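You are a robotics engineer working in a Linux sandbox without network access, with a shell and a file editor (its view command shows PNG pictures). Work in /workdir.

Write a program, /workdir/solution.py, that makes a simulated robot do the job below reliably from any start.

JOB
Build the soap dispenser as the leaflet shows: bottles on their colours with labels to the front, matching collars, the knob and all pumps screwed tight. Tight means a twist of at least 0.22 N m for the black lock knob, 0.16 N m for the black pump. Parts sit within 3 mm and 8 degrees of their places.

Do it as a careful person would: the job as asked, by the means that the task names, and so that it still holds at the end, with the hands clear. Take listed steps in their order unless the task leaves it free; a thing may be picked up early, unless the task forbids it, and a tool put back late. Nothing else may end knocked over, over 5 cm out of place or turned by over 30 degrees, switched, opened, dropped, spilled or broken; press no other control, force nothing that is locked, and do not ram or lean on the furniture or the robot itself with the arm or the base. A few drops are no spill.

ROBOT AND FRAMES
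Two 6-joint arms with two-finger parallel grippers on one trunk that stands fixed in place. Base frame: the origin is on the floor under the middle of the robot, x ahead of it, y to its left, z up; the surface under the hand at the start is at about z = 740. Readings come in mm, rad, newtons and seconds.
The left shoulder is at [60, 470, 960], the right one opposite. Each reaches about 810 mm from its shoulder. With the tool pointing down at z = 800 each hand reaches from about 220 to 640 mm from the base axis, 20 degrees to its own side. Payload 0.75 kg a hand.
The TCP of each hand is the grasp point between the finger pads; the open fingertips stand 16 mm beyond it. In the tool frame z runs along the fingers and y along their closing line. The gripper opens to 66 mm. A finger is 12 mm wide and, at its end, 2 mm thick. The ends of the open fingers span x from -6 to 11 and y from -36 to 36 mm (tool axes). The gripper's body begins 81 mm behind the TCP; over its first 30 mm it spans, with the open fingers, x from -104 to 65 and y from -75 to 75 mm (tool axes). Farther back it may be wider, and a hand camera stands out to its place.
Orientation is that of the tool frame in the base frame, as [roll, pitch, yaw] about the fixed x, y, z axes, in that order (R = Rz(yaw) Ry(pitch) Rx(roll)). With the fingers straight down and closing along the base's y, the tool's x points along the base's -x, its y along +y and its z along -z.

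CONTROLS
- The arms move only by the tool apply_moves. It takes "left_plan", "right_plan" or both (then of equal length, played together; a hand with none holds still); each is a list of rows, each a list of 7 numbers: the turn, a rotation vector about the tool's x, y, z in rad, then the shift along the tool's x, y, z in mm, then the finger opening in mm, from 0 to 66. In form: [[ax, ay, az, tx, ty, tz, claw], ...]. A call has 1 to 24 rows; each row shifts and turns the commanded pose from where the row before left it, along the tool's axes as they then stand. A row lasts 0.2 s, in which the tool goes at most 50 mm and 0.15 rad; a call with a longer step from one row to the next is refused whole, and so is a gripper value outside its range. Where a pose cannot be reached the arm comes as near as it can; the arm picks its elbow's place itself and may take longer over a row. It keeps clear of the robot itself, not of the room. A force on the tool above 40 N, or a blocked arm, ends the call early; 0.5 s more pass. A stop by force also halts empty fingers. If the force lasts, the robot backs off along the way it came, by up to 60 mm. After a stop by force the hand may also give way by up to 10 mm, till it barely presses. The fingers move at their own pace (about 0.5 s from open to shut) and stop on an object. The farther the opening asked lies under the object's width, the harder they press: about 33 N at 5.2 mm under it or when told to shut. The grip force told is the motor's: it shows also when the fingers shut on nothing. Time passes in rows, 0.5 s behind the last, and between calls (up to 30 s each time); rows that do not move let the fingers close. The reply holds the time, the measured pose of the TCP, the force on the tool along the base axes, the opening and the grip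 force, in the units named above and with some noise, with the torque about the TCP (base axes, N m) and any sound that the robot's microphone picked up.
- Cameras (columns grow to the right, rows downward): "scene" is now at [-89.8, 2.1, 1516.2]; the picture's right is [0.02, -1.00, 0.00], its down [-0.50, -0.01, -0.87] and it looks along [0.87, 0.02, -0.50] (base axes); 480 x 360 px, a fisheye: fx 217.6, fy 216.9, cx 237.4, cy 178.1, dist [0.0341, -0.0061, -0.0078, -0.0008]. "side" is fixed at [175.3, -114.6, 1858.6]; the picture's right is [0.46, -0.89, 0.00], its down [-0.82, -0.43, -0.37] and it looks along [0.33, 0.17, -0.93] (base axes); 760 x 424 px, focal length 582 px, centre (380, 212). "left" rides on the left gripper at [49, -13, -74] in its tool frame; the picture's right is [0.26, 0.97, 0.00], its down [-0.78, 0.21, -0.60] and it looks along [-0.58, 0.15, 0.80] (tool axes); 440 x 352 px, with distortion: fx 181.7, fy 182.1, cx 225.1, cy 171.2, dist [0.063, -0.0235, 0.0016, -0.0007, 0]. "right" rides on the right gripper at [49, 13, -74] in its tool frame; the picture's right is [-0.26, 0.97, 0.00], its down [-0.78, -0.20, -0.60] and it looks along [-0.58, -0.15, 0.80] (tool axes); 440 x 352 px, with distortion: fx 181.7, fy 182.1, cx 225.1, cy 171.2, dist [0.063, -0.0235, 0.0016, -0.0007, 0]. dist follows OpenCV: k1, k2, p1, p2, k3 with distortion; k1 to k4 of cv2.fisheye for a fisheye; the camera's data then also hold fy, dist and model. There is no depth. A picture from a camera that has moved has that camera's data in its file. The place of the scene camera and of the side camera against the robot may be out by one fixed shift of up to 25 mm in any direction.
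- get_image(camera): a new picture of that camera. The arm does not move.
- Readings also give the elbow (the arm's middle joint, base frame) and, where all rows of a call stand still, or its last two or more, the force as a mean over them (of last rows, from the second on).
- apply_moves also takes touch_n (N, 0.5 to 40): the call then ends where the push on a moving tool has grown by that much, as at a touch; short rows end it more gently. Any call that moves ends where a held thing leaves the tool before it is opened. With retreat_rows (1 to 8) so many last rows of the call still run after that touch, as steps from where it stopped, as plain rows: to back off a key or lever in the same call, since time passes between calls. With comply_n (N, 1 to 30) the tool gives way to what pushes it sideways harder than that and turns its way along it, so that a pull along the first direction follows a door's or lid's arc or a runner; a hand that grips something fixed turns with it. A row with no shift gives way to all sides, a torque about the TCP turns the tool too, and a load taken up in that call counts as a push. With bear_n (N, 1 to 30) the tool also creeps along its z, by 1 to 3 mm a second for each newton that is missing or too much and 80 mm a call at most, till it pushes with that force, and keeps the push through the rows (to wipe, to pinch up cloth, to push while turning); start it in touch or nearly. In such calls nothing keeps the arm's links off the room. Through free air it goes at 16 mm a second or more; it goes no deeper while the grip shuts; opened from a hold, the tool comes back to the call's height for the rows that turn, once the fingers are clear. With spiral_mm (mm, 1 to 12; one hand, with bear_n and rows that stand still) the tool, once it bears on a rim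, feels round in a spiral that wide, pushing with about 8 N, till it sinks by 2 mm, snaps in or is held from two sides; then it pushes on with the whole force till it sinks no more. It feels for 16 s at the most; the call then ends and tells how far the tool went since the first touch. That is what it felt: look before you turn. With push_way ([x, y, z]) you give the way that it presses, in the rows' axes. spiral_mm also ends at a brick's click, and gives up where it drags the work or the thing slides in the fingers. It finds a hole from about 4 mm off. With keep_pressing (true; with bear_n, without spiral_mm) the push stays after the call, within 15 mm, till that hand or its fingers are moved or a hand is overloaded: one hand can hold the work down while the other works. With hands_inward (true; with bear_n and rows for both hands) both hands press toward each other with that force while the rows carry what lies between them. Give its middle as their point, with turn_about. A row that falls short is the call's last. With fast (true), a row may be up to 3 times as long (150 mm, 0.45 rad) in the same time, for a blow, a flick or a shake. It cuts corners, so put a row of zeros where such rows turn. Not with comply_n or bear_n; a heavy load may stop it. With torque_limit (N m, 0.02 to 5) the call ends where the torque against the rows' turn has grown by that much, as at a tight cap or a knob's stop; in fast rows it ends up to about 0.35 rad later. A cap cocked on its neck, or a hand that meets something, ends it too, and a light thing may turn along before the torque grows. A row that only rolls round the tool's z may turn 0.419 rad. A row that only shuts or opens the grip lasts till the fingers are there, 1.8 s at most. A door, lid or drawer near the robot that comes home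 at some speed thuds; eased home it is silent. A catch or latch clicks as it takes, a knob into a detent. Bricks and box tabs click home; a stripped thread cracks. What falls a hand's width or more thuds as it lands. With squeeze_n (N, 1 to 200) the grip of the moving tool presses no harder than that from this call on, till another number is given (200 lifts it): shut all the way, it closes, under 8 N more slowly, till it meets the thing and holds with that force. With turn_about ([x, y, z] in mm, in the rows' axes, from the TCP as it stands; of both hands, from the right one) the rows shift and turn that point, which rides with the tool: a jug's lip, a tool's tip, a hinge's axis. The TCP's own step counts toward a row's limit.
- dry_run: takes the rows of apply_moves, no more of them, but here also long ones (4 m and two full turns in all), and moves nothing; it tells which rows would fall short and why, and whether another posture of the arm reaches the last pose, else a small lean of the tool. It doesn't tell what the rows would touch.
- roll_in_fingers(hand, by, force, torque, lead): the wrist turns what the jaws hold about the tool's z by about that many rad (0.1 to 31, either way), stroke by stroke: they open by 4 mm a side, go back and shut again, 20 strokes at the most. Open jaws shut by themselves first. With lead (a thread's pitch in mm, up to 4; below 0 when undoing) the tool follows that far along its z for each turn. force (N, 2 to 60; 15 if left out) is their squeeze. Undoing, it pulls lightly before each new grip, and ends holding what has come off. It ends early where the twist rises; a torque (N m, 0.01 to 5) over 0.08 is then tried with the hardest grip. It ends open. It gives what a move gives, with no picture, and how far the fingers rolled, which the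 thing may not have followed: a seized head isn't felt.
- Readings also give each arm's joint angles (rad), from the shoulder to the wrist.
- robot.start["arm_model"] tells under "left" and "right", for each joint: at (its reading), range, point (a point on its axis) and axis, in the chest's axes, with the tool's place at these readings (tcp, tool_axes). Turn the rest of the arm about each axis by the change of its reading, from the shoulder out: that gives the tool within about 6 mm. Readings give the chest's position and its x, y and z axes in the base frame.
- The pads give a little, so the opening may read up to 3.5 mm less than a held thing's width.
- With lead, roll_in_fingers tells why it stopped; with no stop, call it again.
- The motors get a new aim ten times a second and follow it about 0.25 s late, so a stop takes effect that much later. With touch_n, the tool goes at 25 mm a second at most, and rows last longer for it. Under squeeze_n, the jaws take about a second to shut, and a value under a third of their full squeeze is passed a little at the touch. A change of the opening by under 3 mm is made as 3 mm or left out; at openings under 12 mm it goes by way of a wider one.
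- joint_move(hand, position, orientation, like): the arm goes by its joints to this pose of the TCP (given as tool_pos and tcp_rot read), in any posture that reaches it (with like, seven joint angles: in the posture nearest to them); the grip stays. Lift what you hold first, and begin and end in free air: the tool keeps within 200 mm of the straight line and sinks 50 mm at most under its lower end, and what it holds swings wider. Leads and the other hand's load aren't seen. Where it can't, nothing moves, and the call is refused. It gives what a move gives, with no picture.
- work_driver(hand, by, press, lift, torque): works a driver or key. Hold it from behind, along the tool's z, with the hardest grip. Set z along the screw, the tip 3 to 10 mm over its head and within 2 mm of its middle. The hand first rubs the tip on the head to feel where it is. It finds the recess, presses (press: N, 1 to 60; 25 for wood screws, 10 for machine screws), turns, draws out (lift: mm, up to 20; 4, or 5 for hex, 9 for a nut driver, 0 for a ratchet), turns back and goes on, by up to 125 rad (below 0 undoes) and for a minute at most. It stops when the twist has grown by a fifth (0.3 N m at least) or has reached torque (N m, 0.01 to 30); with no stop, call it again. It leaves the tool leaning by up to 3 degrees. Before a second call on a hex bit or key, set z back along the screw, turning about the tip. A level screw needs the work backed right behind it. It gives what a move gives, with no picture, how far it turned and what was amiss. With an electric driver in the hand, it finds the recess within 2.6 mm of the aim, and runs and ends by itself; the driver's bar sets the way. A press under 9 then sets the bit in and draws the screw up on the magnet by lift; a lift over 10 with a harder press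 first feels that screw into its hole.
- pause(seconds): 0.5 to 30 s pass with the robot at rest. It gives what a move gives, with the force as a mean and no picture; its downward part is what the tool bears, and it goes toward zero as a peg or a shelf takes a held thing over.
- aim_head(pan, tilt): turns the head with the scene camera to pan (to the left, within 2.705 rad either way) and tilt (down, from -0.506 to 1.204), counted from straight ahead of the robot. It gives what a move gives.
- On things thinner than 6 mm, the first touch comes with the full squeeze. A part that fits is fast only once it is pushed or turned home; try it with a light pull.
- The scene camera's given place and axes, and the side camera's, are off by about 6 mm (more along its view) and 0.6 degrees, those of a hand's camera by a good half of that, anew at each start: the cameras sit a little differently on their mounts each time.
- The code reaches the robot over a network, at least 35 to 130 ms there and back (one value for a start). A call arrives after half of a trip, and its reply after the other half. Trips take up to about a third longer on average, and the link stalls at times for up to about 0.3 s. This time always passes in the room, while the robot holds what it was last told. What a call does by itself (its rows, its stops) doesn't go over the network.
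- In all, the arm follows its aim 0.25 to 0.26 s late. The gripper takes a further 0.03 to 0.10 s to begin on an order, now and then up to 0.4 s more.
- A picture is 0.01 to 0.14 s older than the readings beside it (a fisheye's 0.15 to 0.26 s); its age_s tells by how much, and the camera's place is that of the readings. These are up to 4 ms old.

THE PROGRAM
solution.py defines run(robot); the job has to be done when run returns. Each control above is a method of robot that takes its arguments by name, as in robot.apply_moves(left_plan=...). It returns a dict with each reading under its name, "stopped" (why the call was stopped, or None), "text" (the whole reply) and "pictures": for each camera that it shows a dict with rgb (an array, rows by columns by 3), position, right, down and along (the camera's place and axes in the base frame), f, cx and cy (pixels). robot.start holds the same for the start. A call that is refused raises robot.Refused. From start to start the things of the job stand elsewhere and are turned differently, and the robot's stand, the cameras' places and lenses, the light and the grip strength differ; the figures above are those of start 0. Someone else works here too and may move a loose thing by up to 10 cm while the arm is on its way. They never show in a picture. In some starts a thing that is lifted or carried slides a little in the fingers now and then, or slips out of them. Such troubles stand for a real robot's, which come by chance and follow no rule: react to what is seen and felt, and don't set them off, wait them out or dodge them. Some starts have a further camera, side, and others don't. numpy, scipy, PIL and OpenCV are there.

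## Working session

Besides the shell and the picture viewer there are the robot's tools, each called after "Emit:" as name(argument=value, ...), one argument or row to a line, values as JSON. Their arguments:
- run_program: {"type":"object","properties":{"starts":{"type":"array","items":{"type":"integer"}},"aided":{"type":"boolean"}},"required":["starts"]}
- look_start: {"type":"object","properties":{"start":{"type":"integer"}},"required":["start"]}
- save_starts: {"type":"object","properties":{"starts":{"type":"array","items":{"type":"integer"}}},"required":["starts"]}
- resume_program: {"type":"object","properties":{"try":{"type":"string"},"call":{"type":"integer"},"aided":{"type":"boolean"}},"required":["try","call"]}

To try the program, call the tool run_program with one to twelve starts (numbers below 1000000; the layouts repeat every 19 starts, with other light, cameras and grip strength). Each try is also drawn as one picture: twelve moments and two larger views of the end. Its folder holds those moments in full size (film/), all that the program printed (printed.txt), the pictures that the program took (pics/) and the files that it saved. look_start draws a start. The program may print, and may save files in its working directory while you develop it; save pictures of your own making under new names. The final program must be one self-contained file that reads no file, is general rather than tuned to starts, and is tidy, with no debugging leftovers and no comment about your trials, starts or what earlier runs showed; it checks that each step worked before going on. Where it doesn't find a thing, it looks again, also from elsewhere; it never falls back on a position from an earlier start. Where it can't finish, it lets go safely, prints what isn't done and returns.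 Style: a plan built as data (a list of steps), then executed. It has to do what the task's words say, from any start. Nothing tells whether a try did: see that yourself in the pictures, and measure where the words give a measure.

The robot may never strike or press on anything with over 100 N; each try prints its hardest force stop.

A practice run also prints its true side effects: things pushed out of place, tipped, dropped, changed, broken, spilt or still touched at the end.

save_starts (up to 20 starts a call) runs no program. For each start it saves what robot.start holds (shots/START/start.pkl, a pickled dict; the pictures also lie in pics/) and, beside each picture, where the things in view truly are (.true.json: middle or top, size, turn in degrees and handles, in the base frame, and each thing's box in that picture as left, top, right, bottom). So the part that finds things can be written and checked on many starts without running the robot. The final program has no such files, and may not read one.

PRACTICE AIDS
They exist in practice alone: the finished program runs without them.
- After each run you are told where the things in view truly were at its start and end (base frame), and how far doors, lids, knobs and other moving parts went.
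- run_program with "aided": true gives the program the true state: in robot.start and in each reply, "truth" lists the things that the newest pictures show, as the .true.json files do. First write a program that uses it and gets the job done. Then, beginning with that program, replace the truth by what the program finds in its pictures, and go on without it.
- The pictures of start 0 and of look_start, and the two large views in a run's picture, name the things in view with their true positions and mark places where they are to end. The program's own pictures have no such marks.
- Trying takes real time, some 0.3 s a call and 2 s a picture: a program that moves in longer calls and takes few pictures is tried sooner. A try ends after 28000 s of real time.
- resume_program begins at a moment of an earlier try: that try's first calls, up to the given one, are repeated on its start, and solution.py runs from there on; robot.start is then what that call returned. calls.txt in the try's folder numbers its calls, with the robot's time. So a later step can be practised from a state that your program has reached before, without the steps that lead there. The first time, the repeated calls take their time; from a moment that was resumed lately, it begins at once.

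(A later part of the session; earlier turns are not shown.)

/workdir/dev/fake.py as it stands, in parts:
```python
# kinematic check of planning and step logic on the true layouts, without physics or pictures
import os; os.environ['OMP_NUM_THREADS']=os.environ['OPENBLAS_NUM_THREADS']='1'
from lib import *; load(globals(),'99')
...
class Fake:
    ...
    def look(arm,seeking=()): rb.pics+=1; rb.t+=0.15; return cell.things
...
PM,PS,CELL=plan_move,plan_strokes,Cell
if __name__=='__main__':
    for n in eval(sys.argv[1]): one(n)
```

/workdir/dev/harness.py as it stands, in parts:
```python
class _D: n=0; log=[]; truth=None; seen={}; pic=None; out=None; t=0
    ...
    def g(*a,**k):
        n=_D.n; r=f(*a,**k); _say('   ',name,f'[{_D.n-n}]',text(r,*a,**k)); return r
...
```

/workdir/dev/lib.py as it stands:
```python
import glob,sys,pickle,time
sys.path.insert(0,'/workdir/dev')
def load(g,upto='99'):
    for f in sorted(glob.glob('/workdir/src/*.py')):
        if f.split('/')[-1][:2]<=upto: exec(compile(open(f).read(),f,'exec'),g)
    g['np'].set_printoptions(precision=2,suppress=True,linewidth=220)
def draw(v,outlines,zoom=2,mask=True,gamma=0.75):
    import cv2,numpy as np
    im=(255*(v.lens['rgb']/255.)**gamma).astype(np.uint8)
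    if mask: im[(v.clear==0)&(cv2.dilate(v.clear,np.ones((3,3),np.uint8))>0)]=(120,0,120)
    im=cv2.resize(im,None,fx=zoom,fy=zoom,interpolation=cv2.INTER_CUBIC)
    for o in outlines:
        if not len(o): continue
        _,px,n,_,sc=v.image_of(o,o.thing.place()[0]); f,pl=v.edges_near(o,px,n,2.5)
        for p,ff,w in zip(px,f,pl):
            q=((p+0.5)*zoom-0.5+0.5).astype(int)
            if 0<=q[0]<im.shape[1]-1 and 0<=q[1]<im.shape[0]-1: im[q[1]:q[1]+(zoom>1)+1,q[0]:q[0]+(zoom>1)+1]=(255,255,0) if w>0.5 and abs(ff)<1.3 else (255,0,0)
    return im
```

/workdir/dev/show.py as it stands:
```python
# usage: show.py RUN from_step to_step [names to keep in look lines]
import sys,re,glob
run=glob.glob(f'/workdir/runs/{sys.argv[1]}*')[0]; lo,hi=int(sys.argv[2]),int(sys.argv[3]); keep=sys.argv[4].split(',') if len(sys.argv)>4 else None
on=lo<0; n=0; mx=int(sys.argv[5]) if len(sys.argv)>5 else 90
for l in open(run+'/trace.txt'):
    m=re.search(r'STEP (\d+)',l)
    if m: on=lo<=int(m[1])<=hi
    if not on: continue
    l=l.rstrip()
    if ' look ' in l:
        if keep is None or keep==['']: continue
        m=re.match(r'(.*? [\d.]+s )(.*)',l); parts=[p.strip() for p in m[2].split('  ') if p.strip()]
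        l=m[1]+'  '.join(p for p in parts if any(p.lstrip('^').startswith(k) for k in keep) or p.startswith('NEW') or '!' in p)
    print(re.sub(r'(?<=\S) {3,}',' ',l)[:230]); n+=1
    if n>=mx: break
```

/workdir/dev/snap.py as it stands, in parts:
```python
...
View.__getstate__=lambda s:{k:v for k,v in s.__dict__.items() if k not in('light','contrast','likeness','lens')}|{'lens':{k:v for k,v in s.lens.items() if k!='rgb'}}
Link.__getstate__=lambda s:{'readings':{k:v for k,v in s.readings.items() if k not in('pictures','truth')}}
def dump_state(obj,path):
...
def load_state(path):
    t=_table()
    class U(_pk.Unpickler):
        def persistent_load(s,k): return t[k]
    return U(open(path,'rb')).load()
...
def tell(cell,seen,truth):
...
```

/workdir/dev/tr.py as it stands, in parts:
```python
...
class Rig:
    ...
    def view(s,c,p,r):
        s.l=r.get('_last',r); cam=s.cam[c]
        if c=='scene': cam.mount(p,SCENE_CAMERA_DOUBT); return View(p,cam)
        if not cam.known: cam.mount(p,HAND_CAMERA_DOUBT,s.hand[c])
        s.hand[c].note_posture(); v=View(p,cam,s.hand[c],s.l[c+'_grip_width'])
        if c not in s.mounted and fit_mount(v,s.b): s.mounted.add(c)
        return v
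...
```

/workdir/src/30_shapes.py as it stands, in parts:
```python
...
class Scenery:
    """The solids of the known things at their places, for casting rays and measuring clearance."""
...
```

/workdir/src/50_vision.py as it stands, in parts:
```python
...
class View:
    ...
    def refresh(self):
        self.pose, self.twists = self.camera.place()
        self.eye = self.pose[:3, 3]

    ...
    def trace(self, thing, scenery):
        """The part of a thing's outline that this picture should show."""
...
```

```bash
cd /workdir; for s in 2 10 0 7; do echo == $s; grep -a -E "TRIAL| plan " runs/027_start$s/trace.txt | sed -E 's/^#[0-9]+ t[0-9]+ //; s/TRIAL //' | cut -c1-290; done
```

```text
== 2
 plan knob right cost 1.6 lean 0.40 
 plan knob right cost 0.0 lean 0.37 
0 hover (0.7,0.3,12.5) touch (1.4,0.4,6.1) Fz 10 press (0.5,-0.0,-0.2) Fz 13
1 hover (-2.1,2.4,11.4) touch (-2.3,2.6,6.3) Fz 9 wig6 (-2.4,2.9,5.9) Fz 16 wig11 (-0.8,0.4,6.0) Fz 18 wig16 (-1.6,-3.4,-3.2) Fz 5 press (-8.7,-1.8,-3.1) 17s
2 hover (-0.1,0.3,10.5) touch (1.0,0.5,6.0) Fz 15 press (1.5,1.6,5.9) Fz 21 spiral (-0.2,1.8,-0.3) 4s Fz 4 the right tool went since the first touch: [-1.7, 0.1, -6.4] | stopped in row 3 (right hand): it sank and bears again, or is held from two sides; the commanded pose is now the measure
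3 hover (1.6,-0.6,8.1) touch (-0.3,-0.1,6.3) Fz 4 wig6 (-2.0,-3.5,0.7) Fz 11 press (-1.9,-3.4,0.6) 6s
4 hover (0.3,-2.5,13.2) touch (-2.3,-3.5,0.7) Fz 8 press (-2.1,-3.5,0.5) Fz 12
5 hover (0.7,0.9,9.7) touch (0.8,0.2,7.3) Fz 14 wig6 (-2.3,-3.8,0.7) Fz 8 press (-2.3,-3.8,0.6) 6s
6 hover (-0.5,1.2,10.8) touch (-2.0,-0.6,7.4) Fz 13 press (-1.9,-0.6,7.2) Fz 17 spiral (-2.1,-3.7,0.9) 6s Fz 3 the right tool went since the first touch: [0.1, -3.2, -6.6] | stopped in row 3 (right hand): it sank and bears again, or is held from two sides; the commanded pose is now the mea
7 hover (-0.1,0.3,11.7) touch (-2.1,-1.6,7.6) Fz 14 wig6 (-3.7,-4.8,1.1) Fz 6 press (-3.6,-4.7,1.0) 6s
8 hover (-1.6,0.2,10.3) touch (-2.4,-0.5,7.6) Fz 15 press (-2.2,-0.4,7.6) Fz 16 spiral (-3.7,-4.8,1.2) 6s Fz 3 the right tool went since the first touch: [-1.1, -4.2, -6.5] | stopped in row 3 (right hand): it sank and bears again, or is held from two sides; the commanded pose is now the me
9 hover (-0.7,-1.4,10.7) touch (-0.6,-2.1,7.5) Fz 15 wig6 (-3.8,-4.9,1.1) Fz 8 press (-3.8,-4.9,0.9) 6s
10 hover (1.5,-1.2,10.8) touch (-0.3,-3.0,7.7) Fz 14 press (0.0,-3.0,7.5) Fz 19 spiral (-3.8,-4.8,0.3) 7s Fz 5 the right tool went since the first touch: [-3.9, -1.8, -7.5] | stopped in row 3 (right hand): it sank and bears again, or is held from two sides; the commanded pose is now the me
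11 hover (-0.9,2.7,9.9) touch (-0.1,2.2,9.6) Fz 16 wig6 (-1.5,-1.2,3.0) Fz 12 press (-1.5,-1.2,2.9) 7s
12 hover (2.0,0.6,10.9) touch (1.7,0.2,9.3) Fz 16 press (2.0,0.4,9.2) Fz 19 spiral (-1.1,-1.2,2.2) 7s Fz 5 the right tool went since the first touch: [-3.4, -1.3, -7.3] | stopped in row 3 (right hand): it sank and bears again, or is held from two sides; the commanded pose is now the measur
13 hover (-0.1,-0.9,11.3) touch (-1.5,-1.2,2.4) Fz 6 wig6 (-1.3,-1.4,2.4) Fz 5 press (-1.2,-1.2,2.1) 7s
== 10
 plan knob right cost 0.4 lean 0.40 
 plan knob right cost 0.0 lean 0.36 
0 hover (0.2,0.1,10.4) touch (0.1,-1.5,6.6) Fz 8 press (1.0,-1.4,6.3) Fz 10 spiral (0.1,0.3,-0.4) 5s Fz -1 the right tool went since the first touch: [-0.7, 1.6, -6.7] | stopped in row 3 (right hand): it sank and bears again, or is held from two sides; the commanded pose is now the measure
1 hover (-1.4,2.7,10.4) touch (-0.5,3.8,6.3) Fz 11 wig6 (2.2,6.3,5.2) Fz 12 wig11 (0.5,0.7,0.2) Fz 3 press (0.6,0.6,-1.2) 12s
2 hover (0.3,0.2,13.2) touch (0.1,0.3,-0.9) Fz 4 press (0.2,0.3,-1.0) Fz 11
3 hover (0.4,-0.9,11.7) touch (2.2,-0.6,5.5) Fz 6 wig6 (2.5,-0.5,5.5) Fz 8 wig11 (1.8,1.1,-1.3) Fz 9 press (1.8,1.0,-1.4) 12s
4 hover (-0.1,-2.3,9.4) touch (0.8,0.2,2.3) Fz 4 press (1.5,0.8,-1.1) Fz 8
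5 hover (1.6,-0.7,8.5) touch (1.9,1.1,7.0) Fz 2 wig6 (1.0,0.1,2.1) Fz -0 press (1.4,0.7,-1.1) 7s
6 hover (-0.9,1.9,11.5) touch (0.3,2.2,8.8) Fz 2 press (1.9,3.5,5.7) Fz 8 spiral (1.5,0.8,-1.2) 5s Fz -0 the right tool went since the first touch: [-0.3, -2.8, -6.6] | stopped in row 3 (right hand): it sank and bears again, or is held from two sides; the commanded pose is now the measured
7 hover (0.1,0.3,12.0) touch (0.4,2.1,8.1) Fz 2 wig6 (1.5,3.8,5.6) Fz 5 wig11 (8.5,-6.3,8.4) Fz -3 wig16 (-7.4,3.0,0.2) Fz 3 press (-14.5,8.4,-0.5) 17s
8 hover (-2.6,-0.6,7.9) touch (-1.0,1.6,5.6) Fz 5 press (1.8,5.1,5.5) Fz 7 spiral (1.1,1.0,-0.9) 8s Fz -0 the right tool went since the first touch: [-0.7, -4.0, -6.6] | stopped in row 3 (right hand): it sank and bears again, or is held from two sides; the commanded pose is now the measure
9 hover (-1.8,-1.2,12.0) touch (-0.6,-0.0,6.4) Fz 2 wig6 (0.7,0.2,-0.7) Fz 6 press (1.3,0.6,-0.8) 6s
10 hover (0.3,-1.7,10.9) touch (1.0,-1.8,8.0) Fz 4 press (2.7,-0.5,7.6) Fz 11 spiral (1.1,0.5,1.2) 11s Fz -2 the right tool went since the first touch: [-1.8, 0.6, -6.4] | stopped in row 3 (right hand): it sank and bears again, or is held from two sides; the commanded pose is now the measu
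11 hover (0.2,2.2,12.8) touch (0.4,3.4,7.8) Fz 5 wig6 (1.9,3.8,8.0) Fz 7 wig11 (4.0,2.4,7.8) Fz 5 wig16 (2.1,-1.5,0.2) Fz 9 press (1.9,-1.7,0.1) 17s
12 hover (2.4,0.4,11.2) touch (3.9,0.5,7.1) Fz 6 press (5.5,2.4,7.0) Fz 13 spiral (1.6,-1.8,0.3) 11s Fz -1 the right tool went since the first touch: [-4.1, -4.1, -6.7] | stopped in row 3 (right hand): it sank and bears again, or is held from two sides; the commanded pose is now the measur
13 hover (0.4,-2.0,11.3) touch (0.3,-2.3,2.7) Fz 2 wig6 (1.7,-1.6,1.5) Fz 2 press (2.0,-1.5,0.5) 6s
== 0
 plan knob right cost 1.2 lean 0.55 
 plan knob right cost 0.0 lean 0.52 
0 hover (0.5,0.2,10.3) touch (2.1,0.5,7.1) Fz 4 press (4.9,3.4,6.9) Fz 12 spiral (7.6,9.2,6.8) 17s Fz 8 the right tool went since the first touch: [2.8, 5.8, -0.2]
1 hover (-0.8,2.1,9.8) touch (1.0,2.9,6.9) Fz 12 wig6 (1.2,4.5,7.0) Fz 11 wig11 (-0.3,4.5,6.6) Fz 15 wig16 (-0.6,3.3,6.6) Fz 13 press (2.0,5.2,6.4) 18s
2 hover (-1.4,-0.6,14.0) touch (-0.1,-0.2,1.9) Fz 2 press (0.0,-0.6,0.2) Fz 9
3 hover (1.9,-0.2,12.9) touch (3.1,1.4,7.1) Fz 7 wig6 (4.0,2.2,7.2) Fz 7 wig11 (-1.3,-0.9,0.3) Fz 11 press (-1.3,-1.1,0.5) 12s
4 hover (0.5,-1.3,12.4) touch (1.3,-1.3,7.5) Fz 7 press (2.5,0.2,7.4) Fz 8 spiral (5.1,5.0,7.3) 17s Fz 8 the right tool went since the first touch: [2.4, 4.9, -0.4]
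5 hover (1.0,-0.2,11.4) touch (2.6,0.8,9.7) Fz -2 wig6 (9.1,-3.3,8.3) Fz 0 wig11 (13.3,-8.3,9.5) Fz -1 wig16 (19.4,-12.2,13.9) Fz 0 press (20.4,-9.6,10.8) 18s
6 hover (-0.9,1.3,11.2) touch (1.7,3.6,10.4) Fz 9 press (4.3,6.6,10.1) Fz 12 spiral (-3.0,21.8,-4.0) 16s Fz 2 the right tool went since the first touch: [-6.7, 15.5, -14.2]
7 hover (-0.1,0.6,12.2) touch (1.7,1.7,11.3) Fz 8 wig6 (1.7,-0.3,3.4) Fz 4 press (2.0,0.1,3.3) 7s
8 hover (-1.9,-0.8,10.6) touch (-0.3,0.9,9.5) Fz 6 press (2.6,2.6,8.7) Fz 10 spiral (0.1,-0.9,2.5) 6s Fz -0 the right tool went since the first touch: [-2.8, -4.1, -6.4] | stopped in row 3 (right hand): it sank and bears again, or is held from two sides; the commanded pose is now the measu
9 hover (-1.3,-0.7,12.9) touch (0.9,1.7,8.9) Fz 6 wig6 (4.4,2.1,9.1) Fz 7 wig11 (6.9,2.0,8.9) Fz 8 wig16 (-5.6,3.4,1.0) Fz 12 press (-5.6,3.3,1.1) 17s
10 hover (1.1,-0.8,16.2) touch (1.6,-1.1,7.9) Fz 7 press (2.9,0.5,8.1) Fz 9 spiral (0.5,-4.2,7.6) 17s Fz 5 the right tool went since the first touch: [-2.5, -4.8, -0.4]
11 hover (-0.1,2.3,10.3) touch (1.4,3.7,7.0) Fz 11 wig6 (4.1,6.2,6.8) Fz 10 wig11 (12.0,-5.9,8.6) Fz 1 wig16 (-11.2,11.3,-7.6) Fz 2 press (-12.5,10.9,-6.9) 18s
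12 hover (1.3,1.5,12.7) touch (2.5,3.4,5.5) Fz 9 press (4.8,5.9,3.4) Fz 11 spiral (7.3,7.3,-14.1) 6s Fz 0 the right tool went since the first touch: [2.3, 1.3, -17.6] | stopped in row 3 (right hand): it sank and bears again, or is held from two sides; the commanded pose is now the measured
13 hover (-0.5,-0.5,8.4) touch (0.2,-0.8,4.8) Fz 2 wig6 (2.3,0.3,4.1) Fz 7 press (3.1,0.9,4.2) 7s
== 7
 plan knob right cost 1.1 lean 0.40 
 plan knob right cost 0.0 lean 0.37 
0 hover (0.2,-0.5,12.8) touch (-0.5,0.1,3.8) Fz 3 press (-0.2,0.1,0.5) Fz 4
1 hover (-0.5,2.6,10.2) touch (1.6,4.7,7.1) Fz 2 wig6 (5.3,6.2,6.9) Fz 6 wig11 (11.6,-2.8,12.9) Fz -2 wig16 (-2.7,13.0,4.5) Fz 1 press (-1.8,13.4,-0.2) 18s
2 hover (-0.5,-0.6,8.4) touch (1.1,-0.0,6.8) Fz 8 press (3.9,1.3,6.6) Fz 11 spiral (5.9,3.7,5.3) 17s Fz 7 the right tool went since the first touch: [1.7, 2.1, -1.0]
3 hover (2.0,0.9,14.6) touch (0.2,0.9,1.5) Fz 5 wig6 (4.1,-2.6,8.4) Fz -2 wig11 (0.9,-1.9,6.5) Fz 17 wig16 (4.0,-7.4,-0.7) Fz 13 press (1.5,-6.9,-1.3) 17s
4 hover (-0.1,-0.8,11.5) touch (0.4,-0.1,5.7) Fz 8 press (1.6,0.9,5.3) Fz 11 spiral (4.3,3.7,5.1) 17s Fz 7 the right tool went since the first touch: [2.8, 2.8, -0.1]
5 hover (1.4,-0.1,10.2) touch (2.1,0.6,5.2) Fz 10 wig6 (1.7,1.8,5.0) Fz 11 wig11 (2.5,3.4,5.0) Fz 13 wig16 (15.0,-14.5,8.4) Fz -1 press (16.3,-10.6,5.6) 18s
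6 hover (-0.9,2.3,16.2) touch (2.3,2.6,5.1) Fz 7 press (6.1,6.0,4.1) Fz 12 spiral (2.4,11.5,-14.1) 10s Fz 2 the right tool went since the first touch: [-3.5, 5.9, -18.5] | stopped in row 3 (right hand): it sank and bears again, or is held from two sides; the commanded pose is now the measu
7 hover (-1.8,0.8,9.1) touch (-0.5,1.3,6.1) Fz 3 wig6 (2.0,1.1,1.4) Fz 2 press (2.7,1.6,0.1) 6s
8 hover (-2.4,0.4,10.5) touch (-1.0,0.6,6.6) Fz 3 press (1.6,1.3,3.8) Fz 2 spiral (2.8,1.1,-1.7) 17s Fz 9 the right tool went since the first touch: [-0.2, -0.3, -1.6]
9 hover (-2.2,-1.7,10.4) touch (-1.5,-3.2,1.9) Fz 2 wig6 (-1.8,-3.9,-0.5) Fz 2 press (-1.5,-3.9,-1.1) 6s
10 hover (1.6,-0.9,10.3) touch (2.3,-0.7,5.8) Fz 5 press (3.8,0.5,5.5) Fz 11 spiral (1.6,-4.8,5.4) 17s Fz 6 the right tool went since the first touch: [-2.3, -5.8, -0.3]
11 hover (-0.2,2.4,9.6) touch (1.2,3.0,7.4) Fz 4 wig6 (3.2,3.3,7.4) Fz 6 wig11 (7.0,-0.9,7.3) Fz 8 wig16 (-4.6,11.3,5.2) Fz 2 press (-4.6,11.8,1.1) 18s
12 hover (0.9,1.6,10.5) touch (1.8,0.9,7.7) Fz 5 press (3.8,2.4,7.6) Fz 8 spiral (0.8,-1.9,7.0) 17s Fz 7 the right tool went since the first touch: [-3.5, -4.8, -0.7]
13 hover (-0.5,-0.3,11.3) touch (-0.8,-0.6,6.3) Fz 10 wig6 (-0.7,-0.9,6.5) Fz 10 wig11 (-2.2,-6.4,0.2) Fz 8 press (-2.5,-6.3,0.1) 12s
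```

```bash
cd /workdir && python3 dev/show.py 026_start2 5 5 knob 200 | cut -c1-130 | awk 'NR<14 || NR>38'; python3 dev/show.py 026_start2 6 8 '' 60 | cut -c1-120
```

```text
#207 t376 STEP 5 screw the lock knob tight
#207 t376  strokes right lean 0.0 span 5.6
#210 t384 look r tighten 0.3s knob 0.79/47 (-4,-2,-0|0)
#214 t389 settle [4] True (-0.2,-0.5,0.6) 6mrad q3 1.39
#215 t390 grip [1] 0 -> 26.4 F(-5,-5,1) grip 33.4
#216 t393 on [1] True 5.60 made 5.59 twist 0.07 lead 10 w 26.4
#217 t394 on [1] True 0.03 made 5.63 twist 0.00 lead 1 w 26.4
#218 t395 on [1] True 0.03 made 5.65 twist 0.07 lead 8 w 26.2
#219 t396 on [1] True 0.03 made 5.68 twist 0.05 lead 7 w 26.2
#220 t396 on [1] True 0.03 made 5.71 twist 0.06 lead 9 w 26.2
#222 t398 grip [1] 50.0 -> 50.2 F(4,4,-3) grip 0.1
#224 t403 on [1] True -5.71 made -5.70 twist -0.02 lead -14 w 50.2
#225 t403 look r tighten 0.5s knob 0.71/50 (-4,-1,-1|0)
#258 t446 on [1] True 0.03 made 5.68 twist 0.10 lead 2 w 26.6
#259 t447 on [1] True 0.03 made 5.72 twist 0.08 lead 2 w 26.6
#261 t449 grip [1] 50.0 -> 49.6 F(5,4,-2) grip 0.2
#263 t453 on [1] True -5.72 made -5.71 twist 0.00 lead -15 w 49.6
#264 t453 look r tighten 0.6s knob 0.76/50 (-4,-1,-1|-0)
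#266 t455 settle [2] True (-0.2,-0.2,0.5) 3mrad q3 1.41
#267 t456 grip [1] 0 -> 26.8 F(-2,-3,4) grip 33.2
#268 t460 on [1] True 5.60 made 5.59 twist -0.01 lead 3 w 26.8
#269 t461 on [1] True 0.03 made 5.62 twist 0.09 lead 2 w 26.8
#270 t462 on [1] True 0.03 made 5.65 twist 0.08 lead 7 w 26.8
#271 t462 on [1] True 0.03 made 5.69 twist 0.05 lead 1 w 26.8
#272 t463 on [1] True 0.03 made 5.72 twist 0.07 lead 1 w 26.8
#274 t465 grip [1] 50.0 -> 49.6 F(8,5,-1) grip 0.1
#276 t470 on [1] True -5.72 made -5.71 twist -0.03 lead -16 w 49.6
#277 t470 look r tighten 0.6s knob 0.68/50 (-4,-1,-1|0)
#277 t470 settle [0] True (0.6,-0.1,-0.1) 10mrad q3 1.41
#278 t472 grip [1] 0 -> 26.8 F(5,3,-0) grip 33.6
#279 t476 on [1] True 5.60 made 5.60 twist 0.08 lead 2 w 26.8
#280 t477 on [1] True 0.03 made 5.62 twist 0.08 lead 5 w 26.8
#281 t477 on [1] True 0.03 made 5.66 twist 0.04 lead -3 w 26.8
#282 t478 on [1] True 0.03 made 5.69 twist 0.07 lead -0 w 26.8
#283 t479 on [1] True 0.03 made 5.72 twist 0.07 lead 2 w 26.8
#285 t481 grip [1] 50.0 -> 49.8 F(6,4,-2) grip 0.0
#287 t485 on [1] True -5.72 made -5.71 twist 0.02 lead -10 w 49.8
#288 t485 look r tighten 0.5s knob 0.72/50 (-4,-1,-1|-0)
#290 t487 settle [2] True (-0.5,0.3,-2.0) 10mrad q3 1.41
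#291 t489 grip [1] 0 -> 26.8 F(5,4,0) grip 33.2
#292 t492 >> tighten>on stopped in row 13 (right hand): the torque grew by the amount asked; the commanded pose is now the measure
#292 t492 on [1] False 4.01 made 3.93 twist -0.26 lead 0 w 26.0
#293 t493 on [1] True 0.03 made 3.91 twist 0.16 lead 41 w 26.0
#294 t494 on [1] True 0.03 made 3.92 twist 0.33 lead 65 w 26.0
#295 t495 on [1] True 0.03 made 3.94 twist 0.38 lead 79 w 26.2
#297 t496 grip [1] 50.0 -> 50.2 F(-5,-4,-1) grip 0.1
#299 t498 look r tighten 0.3s knob 1.00/47 (-4,-1,-1|-0)
#299 t498  turned [np.float64(38.22)]
#299 t498 STEP 6 put the blue collar on its bottle
#299 t498  plan blue collar right cost 0.1 lean 0.00
#305 t509 settle [2] True (-0.5,-0.5,-0.7) 4mrad q3 1.17
#306 t510 grip [1] 0 -> 38.8 F(1,1,2) grip 33.2
#308 t511  plan blue collar right cost 0.0 lean -0.00
#311 t518 settle [1] True (-1.1,1.7,1.6) 7mrad q3 1.84
#313 t519 settle [1] True (0.3,-0.5,1.6) 7mrad q3 1.84
#314 t521 lower [1] True depth 11.9 moved (-1.7,-0.8,-21.9) F(2,0,3) w 38.8
#317 t525 grip [1] 60 -> 59.6 F(-0,1,1) grip 0.2
#319 t527 put [11] off (0.1,-1.4,2.6) turn (0.6,-0.2,0.1)
#319 t527 STEP 7 put the green collar on its bottle
#319 t527  plan green collar left cost 4.2 lean 0.20 via [288. -24.]
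#328 t551 settle [4] True (0.4,-0.3,0.2) 4mrad q3 2.04
#329 t552 grip [1] 0 -> 38.0 F(-3,4,2) grip 32.6
#331 t554  plan green collar left cost 3.9 lean 0.19 via [288. -24.]
#334 t565 settle [1] True (1.2,-0.2,0.8) 7mrad q3 1.36
#336 t567 settle [1] True (-0.2,0.4,1.8) 3mrad q3 1.36
#337 t568 lower [1] True depth 6.2 moved (0.6,0.5,-4.9) F(1,-2,4) w 38.0
#339 t570 grip [1] 60 -> 60.0 F(-2,4,1) grip 0.1
#341 t572 put [10] off (-0.2,-0.9,-0.8) turn (-0.1,0.1,0.0)
#341 t572  plan green collar right cost 0.9 lean 0.00
#349 t589 settle [1] True (-0.1,-0.0,0.7) 3mrad q3 1.39
#350 t590 grip [1] 0 -> 38.8 F(-3,-4,2) grip 33.1
#352 t592  plan green collar right cost 1.4 lean 0.01
#357 t601 settle [3] True (-0.3,2.0,0.9) 8mrad q3 1.56
#359 t602 settle [1] True (-0.3,0.4,0.8) 8mrad q3 1.56
#360 t604 lower [1] True depth 12.7 moved (-1.3,1.6,-19.0) F(0,1,3) w 38.8
#363 t608 grip [1] 60 -> 59.6 F(1,1,1) grip 0.0
#365 t610 put [13] off (-1.6,0.6,2.2) turn (0.7,-0.7,0.0)
#365 t610 STEP 8 put the orange collar on its bottle
#365 t610  plan orange collar right cost 0.3 lean 0.20
#376 t625 settle [6] False (-0.3,0.2,1.9) 5mrad q3 1.28
#377 t626 grip [1] 0 -> 37.8 F(1,-5,8) grip 33.1
#379 t628  plan orange collar right cost 0.0 lean 0.21
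#384 t636 settle [3] True (-2.1,-2.4,-4.1) 7mrad q3 1.39
#387 t639 settle [2] True (-1.1,2.1,0.3) 3mrad q3 1.42
#393 t643 settle [5] True (0.4,-0.3,0.2) 14mrad q3 1.43
#395 t649 lower [2] True depth 13.3 moved (-0.8,0.6,-15.8) F(-1,-3,2) w 37.8
#398 t653 grip [1] 60 -> 59.8 F(0,1,1) grip 0.2
#400 t655 put [21] off (1.2,-0.3,1.5) turn (0.0,0.9,0.0)
```

```bash
cd /workdir && python3 dev/show.py 026_start2 9 12 pump 190 | sed -E 's/pump [0-9.]+\/[0-9]+ \([^)]*\) +(pump [0-9.]+\/[0-9]+ \([^)]*\) +)(pump.*)/& /' | cut -c1-175
```

```text
#400 t655 STEP 9 set a pump into the orange bottle
#400 t655  plan pump right cost 0.2 lean 0.00
#402 t659 look r take 0.2s pump 0.96/27 (-6,-1,0|-1)  pump 1.00/35 (-6,-1,0|0)  pump 0.69/75 (-2,-8,1|48) 
#404 t661 look r take 0.2s pump 0.96/56 (-6,-1,0|-2)  pump 0.79/68 (-2,-8,-0|50)  pump 0.59/17 (-6,-1,0|0) 
#410 t667 settle [6] False (-0.7,-0.3,0.8) 9mrad q3 2.00
#411 t668 grip [1] 0 -> 31.8 F(3,-1,-0) grip 33.3
#413 t671 look r take 1.2s ^pump 0.76/50 (-5,-2,-1|-0)  pump 0.66/72 (-2,-8,-0|51)  pump 0.96/50 (-5,-3,-2|0) 
#413 t671  plan pump right cost 0.0 lean 0.01
#415 t677 look r put 0.2s ^pump 0.88/63 (-3,-2,-0|-1)
#417 t679 settle [2] True (-2.2,-0.5,-0.1) 9mrad q3 0.94
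#418 t679 look r put>aim 0.2s ^pump 0.87/63 (-4,-2,0|-0)
#419 t680 settle [1] True (0.9,0.4,0.8) 6mrad q3 0.93
#420 t682 lower [1] True depth 12.7 moved (-2.7,-2.5,-9.7) F(9,11,3) w 31.8
#423 t686 settle [3] True (1.1,-0.1,-1.5) 9mrad q3 1.13
#424 t686 look r put>aim 0.2s ^pump 0.87/43 (-4,-1,0|-0)
#424 t686 settle [0] True (0.6,-0.4,-1.6) 8mrad q3 1.13
#425 t688 lower [1] True depth 15.1 moved (-1.6,-1.9,-17.4) F(1,1,3) w 31.8
#428 t691 settle [3] True (-0.6,-1.2,-0.0) 3mrad q3 1.19
#429 t691 look r put>aim 0.2s ^pump 0.95/43 (-4,-1,-1|-0)
#431 t693 settle [2] True (0.6,-0.2,0.2) 9mrad q3 1.19
#432 t695 lower [1] True depth 13.3 moved (0.9,0.8,-11.8) F(2,1,3) w 31.8
#435 t698 grip [1] 54 -> 53.8 F(-2,-0,1) grip 0.2
#437 t699 look r put 0.2s pump 0.95/64 (-3,-1,-1|0)
#437 t699 put [24] off (0.4,0.8,-0.2) turn (0.5,-0.1,0.4)
#437 t699 STEP 10 screw the pump of the orange bottle tight
#437 t699  strokes right lean 0.0 span 5.6
#439 t701 look r tighten 0.2s pump 0.90/61 (-4,-2,-1|0)
#442 t705 settle [3] True (-0.7,0.3,2.3) 7mrad q3 1.15
#443 t706 grip [1] 0 -> 21.6 F(-3,-5,1) grip 33.4
#444 t709 on [1] True 3.86 made 3.85 twist 0.01 lead 31 w 21.6
#445 t710 on [1] True 0.03 made 3.88 twist 0.06 lead 34 w 21.6
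#446 t711 on [1] True 0.03 made 3.91 twist 0.02 lead 31 w 21.6
#447 t712 on [1] True 0.03 made 3.94 twist 0.05 lead 35 w 21.6
#448 t712 on [1] True 0.03 made 3.97 twist 0.07 lead 33 w 21.6
#450 t714 grip [1] 66.0 -> 66.0 F(-2,-2,-3) grip 0.0
#452 t719 on [1] True -5.71 made -5.71 twist 0.01 lead 19 w 66.0
#453 t719 look r tighten 0.3s pump 0.86/60 (-4,-0,-0|-1)
#456 t723 settle [3] True (0.1,-0.1,1.8) 2mrad q3 1.16
#457 t724 grip [1] 0 -> 21.8 F(2,2,5) grip 32.7
#458 t728 on [1] True 5.60 made 5.60 twist 0.04 lead 30 w 21.8
#459 t729 on [1] True 0.03 made 5.63 twist 0.05 lead 30 w 21.8
#460 t729 on [1] True 0.03 made 5.65 twist 0.05 lead 36 w 21.8
#461 t730 on [1] True 0.03 made 5.69 twist 0.02 lead 29 w 21.8
#462 t731 on [1] True 0.03 made 5.71 twist 0.05 lead 34 w 21.8
#464 t733 grip [1] 66.0 -> 66.0 F(4,4,-2) grip 0.1
#466 t737 on [1] True -3.71 made -3.70 twist -0.00 lead 12 w 66.0
#467 t737 look r tighten 0.2s pump 1.00/70 (-4,0,0|-1)
#471 t741 settle [4] True (-0.0,0.1,-2.5) 7mrad q3 1.15
#472 t742 grip [1] 0 -> 21.8 F(2,3,-0) grip 33.2
#473 t745 on [1] True 2.32 made 2.31 twist 0.04 lead 35 w 21.8
#474 t748 on [1] True 0.70 made 2.99 twist 0.23 lead 49 w 21.8
#475 t749 on [1] True 0.03 made 3.02 twist 0.26 lead 53 w 21.8
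#476 t750 on [1] True 0.03 made 3.04 twist 0.30 lead 59 w 21.8
#478 t752 grip [1] 66.0 -> 66.0 F(3,3,2) grip 0.2
#480 t753 look r tighten 0.5s pump 0.92/68 (-3,-1,-0|0)  pump 0.62/52 (-3,-8,-0|50)  pump 0.91/51 (-5,-3,-1|-0) 
#480 t753  turned [np.float64(12.73), np.float64(38.22)]
#480 t753 STEP 11 set a pump into the green bottle
#480 t753  plan pump right cost 0.0 lean 0.00
#482 t758 look r take 0.2s pump 0.69/64 (-3,-8,-0|48)  pump 0.91/68 (-5,-2,-1|0)
#484 t760 look r take 0.2s pump 0.67/74 (-3,-8,-0|48)
#488 t764 settle [4] True (0.0,-0.9,0.4) 22mrad q3 1.99
#489 t766 grip [1] 0 -> 31.8 F(-3,1,-0) grip 33.0
#491 t769 look r take 0.2s ^pump 0.78/67 (-2,-8,0|48)  pump 0.92/81 (-5,-2,-1|0)
#491 t769  plan pump right cost 0.0 lean -0.03
#493 t773 look r put 0.5s pump 0.94/25 (-3,-0,0|-0)  ^pump 0.59/66 (-8,-7,0|48)  pump 0.91/22 (-5,-2,-1|0)
#495 t776 settle [2] True (-0.8,0.1,-0.4) 4mrad q3 1.37
#496 t776 look r put>aim 0.4s pump 0.88/33 (-3,-0,1|-0)  ^pump 0.76/66 (-7,-7,0|47)  pump 1.00/17 (-5,-2,-1|0)
#496 t776 settle [0] True (-0.7,-0.1,-0.4) 5mrad q3 1.37
#497 t778 lower [1] True depth 13.9 moved (-2.8,-2.2,-18.3) F(1,1,3) w 31.8
#500 t782 settle [3] True (-0.3,-1.1,-2.3) 3mrad q3 1.53
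#501 t782 look r put>aim 0.3s pump 0.97/28 (-3,-0,0|-0)  ^pump 0.70/48 (-7,-7,0|47)  pump 1.00/19 (-5,-2,-1|-0)
#502 t783 settle [1] True (-0.8,-0.3,-2.9) 7mrad q3 1.53
#503 t785 lower [1] True depth 16.4 moved (-2.1,-3.0,-18.6) F(1,0,3) w 31.8
#505 t787 settle [2] True (-0.2,0.3,2.8) 9mrad q3 1.59
#506 t787 look r put>aim 0.4s pump 0.89/18 (-3,-0,0|-0)  ^pump 0.71/48 (-8,-7,-0|47)  pump 1.00/18 (-4,-2,-1|-0)
#511 t792 settle [5] True (-0.4,-0.5,-1.1) 2mrad q3 1.57
#512 t794 lower [1] True depth 14.6 moved (0.0,0.1,-14.0) F(1,1,3) w 31.8
#514 t796 grip [1] 54 -> 53.8 F(1,1,2) grip 0.0
#516 t797 look r put 0.3s pump 0.90/27 (-3,-0,0|0)  pump 0.72/65 (-7,-7,-0|43)  pump 0.99/59 (-4,-2,-1|-0) 
#516 t797 put [25] off (0.3,0.1,-0.0) turn (0.3,-0.6,-4.3)
#516 t797 STEP 12 screw the pump of the green bottle tight
#516 t797  strokes right lean 0.0 span 5.6
#519 t806 look r tighten 0.6s pump 0.93/75 (-3,-1,0|0)  pump 0.61/71 (-8,-6,-0|44)
#520 t809 settle [1] True (-0.3,-0.4,1.2) 6mrad q3 1.54
#521 t810 grip [1] 0 -> 21.6 F(2,1,2) grip 32.2
#522 t814 on [1] True 5.46 made 5.45 twist -0.01 lead 35 w 21.2
#523 t815 on [1] True 0.03 made 5.49 twist 0.03 lead 29 w 21.2
#524 t816 on [1] True 0.03 made 5.51 twist 0.03 lead 34 w 21.2
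#525 t816 on [1] True 0.03 made 5.54 twist 0.08 lead 35 w 21.2
#526 t817 on [1] True 0.03 made 5.57 twist 0.03 lead 34 w 21.2
#528 t819 grip [1] 66.0 -> 66.0 F(5,5,-1) grip 0.1
#530 t824 on [1] True -5.72 made -5.72 twist 0.02 lead 23 w 66.0
#531 t824 look r tighten 0.5s pump 0.92/74 (-3,-2,1|-0)  pump 0.61/71 (-1,-9,0|55)
#533 t827 settle [2] True (-0.3,-0.1,-1.2) 3mrad q3 1.55
#534 t828 grip [1] 0 -> 21.8 F(-2,-2,-8) grip 32.6
#535 t832 on [1] True 5.60 made 5.60 twist 0.06 lead 37 w 21.8
#536 t833 on [1] True 0.03 made 5.63 twist 0.07 lead 29 w 21.8
#537 t834 on [1] True 0.03 made 5.66 twist 0.07 lead 37 w 21.8
#538 t835 on [1] True 0.03 made 5.69 twist 0.06 lead 37 w 21.8
#539 t836 on [1] True 0.03 made 5.72 twist 0.10 lead 33 w 21.8
#541 t838 grip [1] 66.0 -> 65.6 F(2,2,-2) grip 0.1
#543 t842 on [1] True -4.01 made -3.99 twist -0.02 lead 14 w 65.6
#544 t842 look r tighten 0.3s pump 0.85/61 (-2,-2,1|0)  pump 0.74/59 (3,-5,-1|56)
#546 t845 settle [2] True (0.7,0.4,1.0) 4mrad q3 1.57
#547 t846 grip [1] 0 -> 44.0 F(-5,-1,6) grip 32.5
#547 t846  TROUBLE the fingers missed the pump
#549 t848 grip [1] 66.0 -> 66.0 F(-1,-1,0) grip 0.0
#550 t850  strokes right lean 0.0 span 5.6
#552 t852 look r tighten 0.3s pump 0.91/58 (-2,-2,1|0)  pump 0.72/62 (3,-7,-1|61)
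#554 t855 settle [2] True (-0.4,0.8,0.0) 9mrad q3 1.56
#555 t856 grip [1] 0 -> 44.4 F(-7,-4,4) grip 32.8
#555 t856  TROUBLE the fingers missed the pump
#557 t858 grip [1] 66.0 -> 66.0 F(-3,-2,-1) grip 0.1
#558 t860  strokes right lean 0.0 span 5.6
#560 t861 look r tighten 0.3s pump 0.83/60 (-3,-3,1|0)  pump 0.69/63 (3,-8,-1|66)
#564 t867 >> tighten>settle stops so far: 1, the hardest at 40 N | stopped in row 2 (right hand): the force on the tool passed its limit at 40 N (the readings are from after t
#564 t867 settle [4] False (-0.5,-2.3,-9.6) 19mrad q3 1.56
#565 t868 grip [1] 0 -> 0.0 F(-4,-4,-0) grip 25.5
#565 t868  TROUBLE the fingers missed the pump
#567 t870 grip [1] 24.0 -> 24.0 F(1,0,0) grip 0.1
#568 t872  strokes right lean 0.0 span 5.6
#570 t874 look r tighten 0.3s pump 0.89/60 (-3,-2,1|0)  pump 0.69/62 (4,-9,0|79)
#573 t878 settle [3] True (-0.6,-0.3,1.3) 5mrad q3 1.56
#574 t879 grip [1] 0 -> 21.8 F(-1,1,9) grip 33.4
#575 t881 >> tighten>on stops so far: 1, the hardest at 40 N | stopped in row 4 (right hand): the torque grew by the amount asked; the commanded pose is now the measured one
#575 t881 on [1] False 0.71 made 0.42 twist -0.35 lead 0 w 21.6
#576 t882 on [1] True 0.03 made 0.42 twist -0.10 lead 38 w 21.6
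#577 t883 on [1] True 0.03 made 0.42 twist 0.22 lead 66 w 21.6
#578 t884 on [1] True 0.03 made 0.43 twist 0.40 lead 92 w 21.6
#580 t886 grip [1] 66.0 -> 66.0 F(5,3,-3) grip 0.1
#582 t887 look r tighten 0.4s pump 0.83/52 (-3,-2,1|0)  pump 0.73/60 (-4,-16,-0|124)
#582 t887  turned [np.float64(12.73), np.float64(11.72), np.float64(38.22)]
```

```bash
cd /workdir && cat src/55_search.py; cat > dev/replay.py <<'EOF'
# helpers: replay a saved look
import os; os.environ['OMP_NUM_THREADS']=os.environ['OPENBLAS_NUM_THREADS']='1'
from lib import *; load(globals(),'99'); exec(open('/workdir/dev/snap.py').read())
class Still:
    def __init__(s,cam,pic): s.r={'pictures':{cam:pic}}
    def get_image(s,camera): return s.r
def replay(run,n):
    d=glob.glob(f'/workdir/runs/{run}*')[0]; cell,cam,pic,truth,seek=load_state(f'{d}/snaps/look{n}.pk')
    cell.link.robot=Still(cam,pic); return cell,cam,pic,truth,[cell.things[k] for k in seek]
def shot(cell,view,zoom=2,things=None):
    sc=Scenery(cell.things); view.refresh()
    return draw(view,[view.trace(t,sc) for t in things or cell.things if t.known and len(t.shape.edges) and t.kind!='leaflet'],zoom)
def relook(run,n,zoom=2,before=False):
    cell,cam,pic,truth,seek=replay(run,n); arm=cell.arms[cam]; keep={}; g=globals(); O=g['observe']
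    def ob(view,things,belief):
        keep['view']=view
        if before: keep['before']=shot(cell,view,zoom)
        keep['seen']=O(view,things,belief); return keep['seen']
    g['observe']=ob
    try: t=time.time(); cell.look(arm,seek); dt=time.time()-t
    finally: g['observe']=O
    print(run,n,f'{dt:.1f}s',tell(cell,keep['seen'],truth))
    return cell,keep
def save(ims,cols=2,name='/tmp/v.png',width=1300):
    h,w=ims[0].shape[:2]; ims=ims+[np.zeros_like(ims[0])]*(-len(ims)%cols)
    im=np.vstack([np.hstack(ims[k:k+cols]) for k in range(0,len(ims),cols)])
    if im.shape[1]>width: im=cv2.resize(im,None,fx=width/im.shape[1],fy=width/im.shape[1],interpolation=cv2.INTER_AREA)
    cv2.imwrite(name,im[...,::-1])
if __name__=='__main__':
    ims=[]
    for a in sys.argv[1:]:
        run,n=a.split(':'); cell,k=relook(run,int(n)); ims.append(shot(cell,k['view']))
    save(ims,min(2,len(ims)))
EOF
cd dev && python3 replay.py 026_start10:129 026_start5:135 026_start10:122 026_start2:122
```

```text
# ---------------------------------------------------------------- finding things anywhere in a picture

WORK_AREA = np.array([[150.0, -760.0], [860.0, 680.0]])
LABEL_POINTS = np.mgrid[-15:16:6, -26.3:-26, 34:80:9].reshape(3, -1).T


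class Lookout:
    """How to seek a kind of thing: the tint at a mark on it, the size of a search cell, the ways it may rest, the merit asked."""

    def __init__(self, tint, mark, cell, rests, least, doubt=STANDING):
        self.tint, self.mark, self.cell = TINTS.index(tint), np.array(mark, float), cell
        self.rests, self.least, self.doubt = rests, least, doubt


def headings(count, span=2 * np.pi, first=0.0, height=0.0, tilt=np.eye(3)):
    return [frame(rz(first + span * k / count) @ tilt, (0, 0, TABLE + height)) for k in range(count)]


LYING_PUMPS = [rest for roll in (0.37, 2.77) for rest in headings(24, height=16.4, tilt=ry(np.pi / 2) @ rz(roll))]
LOOKOUTS = {
    "leaflet": Lookout("white", (0, -29, 132), 80, headings(11, 1.4, -2.2), 0.4, STANDING * [1, 1, 1, 2, 2, 1]),
    "rack": Lookout("wood", (0, 0, RACK_TOP), 50, headings(20, np.pi), 0.6),
    "stand": Lookout("green", (0, POCKET_Y, FLOOR), 40, headings(48), 0.55),
    "plate": Lookout("metal", (42, 0, 4), 50, headings(48, height=REST_TOP), 0.68),
    "knob": Lookout("black", (0, 0, 12), 30, headings(1), 0.85),
    "pump": Lookout("black", (0, 0, 9), 30, LYING_PUMPS, 0.68, LYING),
    **{f"{colour} bottle": Lookout(colour, (0, 0, 80), 40, headings(7, np.pi / 2), 0.55) for colour in COLOURS},
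    **{f"{colour} collar": Lookout(colour, (0, 0, 9), 30, headings(1), 0.52) for colour in COLOURS},
}


def search_cells(view, lookout, scenery, near):
    """Middles of the cells in which the picture shows the tint of a mark and no known thing explains it."""
    level = apply(lookout.rests[0], lookout.mark)[2]
    likeness = view.likeness[lookout.tint]
    if lookout.tint == METAL:
        likeness = likeness - cv2.blur(likeness, (31, 31))
    pixels = np.argwhere((likeness > 0.25) & (view.clear > 0))[:, ::-1]
    if not len(pixels):
        return []
    points = view.on_level(pixels[::len(pixels) // 6000 + 1], level)
    points = points[np.all((points[:, :2] > WORK_AREA[0]) & (points[:, :2] < WORK_AREA[1]), 1)]
    if near is not None:
        points = points[norm(points[:, :2] - near[:2]) < 190]
    hits, depths = scenery.first_hits(view.eye, points)
    points = points[(hits < 0) | ((scenery.tints[hits] != lookout.tint) & (depths > norm(points - view.eye)))]
    cells, counts = np.unique(np.round(points[:, :2] / lookout.cell), axis=0, return_counts=True)
    return [np.r_[cells[k] * lookout.cell, level] for k in np.argsort(-counts)[:60] if counts[k] > 1]


def best_shift(view, thing, pose, mark, reach):
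    """The level shift of a pose at which its outline agrees best with the picture: agreement and new pose."""
    spot = apply(pose, mark)
    pixel = view.project(spot)
    rate = max(np.sqrt(abs(np.linalg.det(view.project(spot + np.eye(3)[:2]) - pixel))), 0.05)
    step = max(reach / 4, 1 / rate)
    outline, _ = view.bare_outline(thing, pose, max(1.5, rate * norm(np.ptp(thing.shape.skin, axis=0)) / 25))
    _, pixels, normals, _, _ = view.image_of(outline, pose)
    offsets = np.arange(-np.ceil(reach / step), np.ceil(reach / step) + 1) * step
    shifts = np.stack(np.meshgrid(offsets, offsets, [0]), -1).reshape(-1, 3)
    moved = pixels + (view.project(spot + shifts) - pixel)[:, None]
    scores = view.agreement(outline.tints, outline.signs, moved, max(1.2, 0.8 * step * rate) * normals).mean(1)
    return scores.max(), shifted(pose, shifts[np.argmax(scores)])


def guesses_on_table(view, thing, scenery, near):
    """Poses that a loose thing may have: agreement, pose, doubt and carrier."""
    lookout = LOOKOUTS[thing.kind]
    poses = [shifted(rest, (cell - apply(rest, lookout.mark)) * [1, 1, 0])
             for cell in search_cells(view, lookout, scenery, near) for rest in lookout.rests]
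    return [(*best_shift(view, thing, pose, lookout.mark, lookout.cell / 2), lookout.doubt, None) for pose in poses]


def guesses_in_rack(view, thing, rack):
    poses = [rack.pose() @ frame(rz(angle), (x, 0, RACK_TOP)) for x in RACK_HOLES for angle in np.arange(16) * np.pi / 8]
    return [(*best_shift(view, thing, pose, (0, 0, 25), 2.0), PERCHED, rack) for pose in poses]


def try_guess(view, probe, things, belief, pose, doubt, carrier):
    """Fits a guess to the picture and takes it back; gives its merit and its fitted pose."""
    saved = belief.saved()
    probe.put(pose, doubt, carrier)
    prior, merit = belief.state.copy(), 0.0
    for reaches in ((5, 4, 3), (3, 2), ()):
        outline = view.trace(probe, Scenery([*things, probe]))
        if len(outline) < 8:
            break
        if reaches:
            view.refine([outline], belief, prior, reaches)
        else:
            whole = len(view.bare_outline(probe, probe.pose(), 2.0)[0])
            merit = view.match(outline) * min(1.0, len(outline) / (0.6 * whole)) ** 0.5
    pose = probe.pose()
    belief.restore(saved)
    view.refresh()
    return merit, pose


def search(view, thing, things, belief, near=None):
    """Seeks a thing all over a picture, or near a place, and puts it where it is found."""
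    probe, things = copy.copy(thing), [other for other in things if other is not thing and not other.astray]
    probe.shape, scenery = SHAPES[thing.kind], Scenery(things)
    guesses = guesses_on_table(view, probe, scenery, near)
    for rack in things:
        if thing.kind == "pump" and rack.kind == "rack" and rack.known:
            guesses += guesses_in_rack(view, probe, rack)
    tried, best = [], (LOOKOUTS[thing.kind].least, None)
    for agreement, pose, doubt, carrier in sorted(guesses, key=lambda guess: -guess[0])[:150]:
        skin = apply(pose, probe.shape.skin)
        if agreement < 0.15 or len(tried) == 8:
            break
        if any(norm(skin - other).max() < 14 for other in tried):
            continue
        if scenery.gaps(skin[skin[:, 2] > pose[2, 3] + 6] if carrier else skin, floor=0).min() > -6:
            tried.append(skin)
            merit, fitted = try_guess(view, probe, things, belief, pose, doubt, carrier)
            if merit > best[0]:
                best = merit, (fitted, doubt, carrier)
    if best[1]:
        thing.put(*best[1])
        thing.shape, thing.votes = probe.shape, np.zeros(4)
    return bool(best[1])


def label_votes(view, bottle, scenery):
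    """For each of a bottle's four faces: above 0 where the picture shows paper, below 0 where it shows none."""
    votes, own = np.zeros(4), scenery.first[bottle] + np.arange(len(bottle.shape.solids))
    for k in range(4):
        face = bottle.pose() @ frame(rz(k * np.pi / 2))
        points = apply(face, LABEL_POINTS)
        pixels = view.project(points)
        shown = (view.pick(view.clear, pixels) > 0) & np.isin(scenery.first_hits(view.eye, points)[0], own)
        facing = unit(view.eye - points.mean(0)) @ -face[:3, 1]
        if facing > 0.15 and shown.sum() > 8:
            bare = np.mean(view.pick(view.likeness[bottle.shape.tints[0]], pixels[shown]) > 0.6)
            votes[k] = (1 - 2 * bare) * min(1.0, shown.mean() * cv2.contourArea(cv2.convexHull(pixels.astype(np.float32))) / 40)
    return votes


def note_label(view, bottle, scenery):
    """Once the label's face is seen, or the three others are, the bottle's frame is turned to have it in front."""
    bottle.votes = np.clip(bottle.votes + label_votes(view, bottle, scenery), -1.5, 1.5)
    face = int(np.argmax(bottle.votes))
    if bottle.votes[face] > 0.6 or (np.sort(bottle.votes)[2] < -0.6 < bottle.votes[face]):
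        bottle.rest, bottle.votes = bottle.rest @ frame(rz(face * np.pi / 2)), np.roll(bottle.votes, -face)
        bottle.shape = LABELLED[bottle.kind]
026_start10 129 2.8s grbo 0.73/103 (4,5,1|-1)  blbo 0.70/159 (5,4,-1|0)  plat! 0.19/164 (6,5,0|0)  orbo 0.81/49 (2,3,0|1)
026_start5 135 3.0s rack 1.00/58 (5,-4,-0|-0)  orbo 1.00/25 (6,-1,0|-1)  grbo 0.87/93 (5,-2,0|0)  blbo 0.70/117 (5,-3,0|-2)  plat! 0.17/156 (8,-3,1|-1)
026_start10 122 0.8s grbo 0.51/72 (4,5,0|-0)  ^plat 0.65/122 (5,4,-5|1 t1:2)
026_start2 122 0.8s orbo 0.71/32 (-3,-1,-0|0)  grbo 0.78/99 (-4,-1,0|1)  blbo 0.58/36 (-3,-1,0|0)  stan 0.10/87 (-5,-1,-0|0)  plat 0.77/96 (-4,-2,-1|-1)  orco 0.51/13 (-2,-2,0|-0)
```

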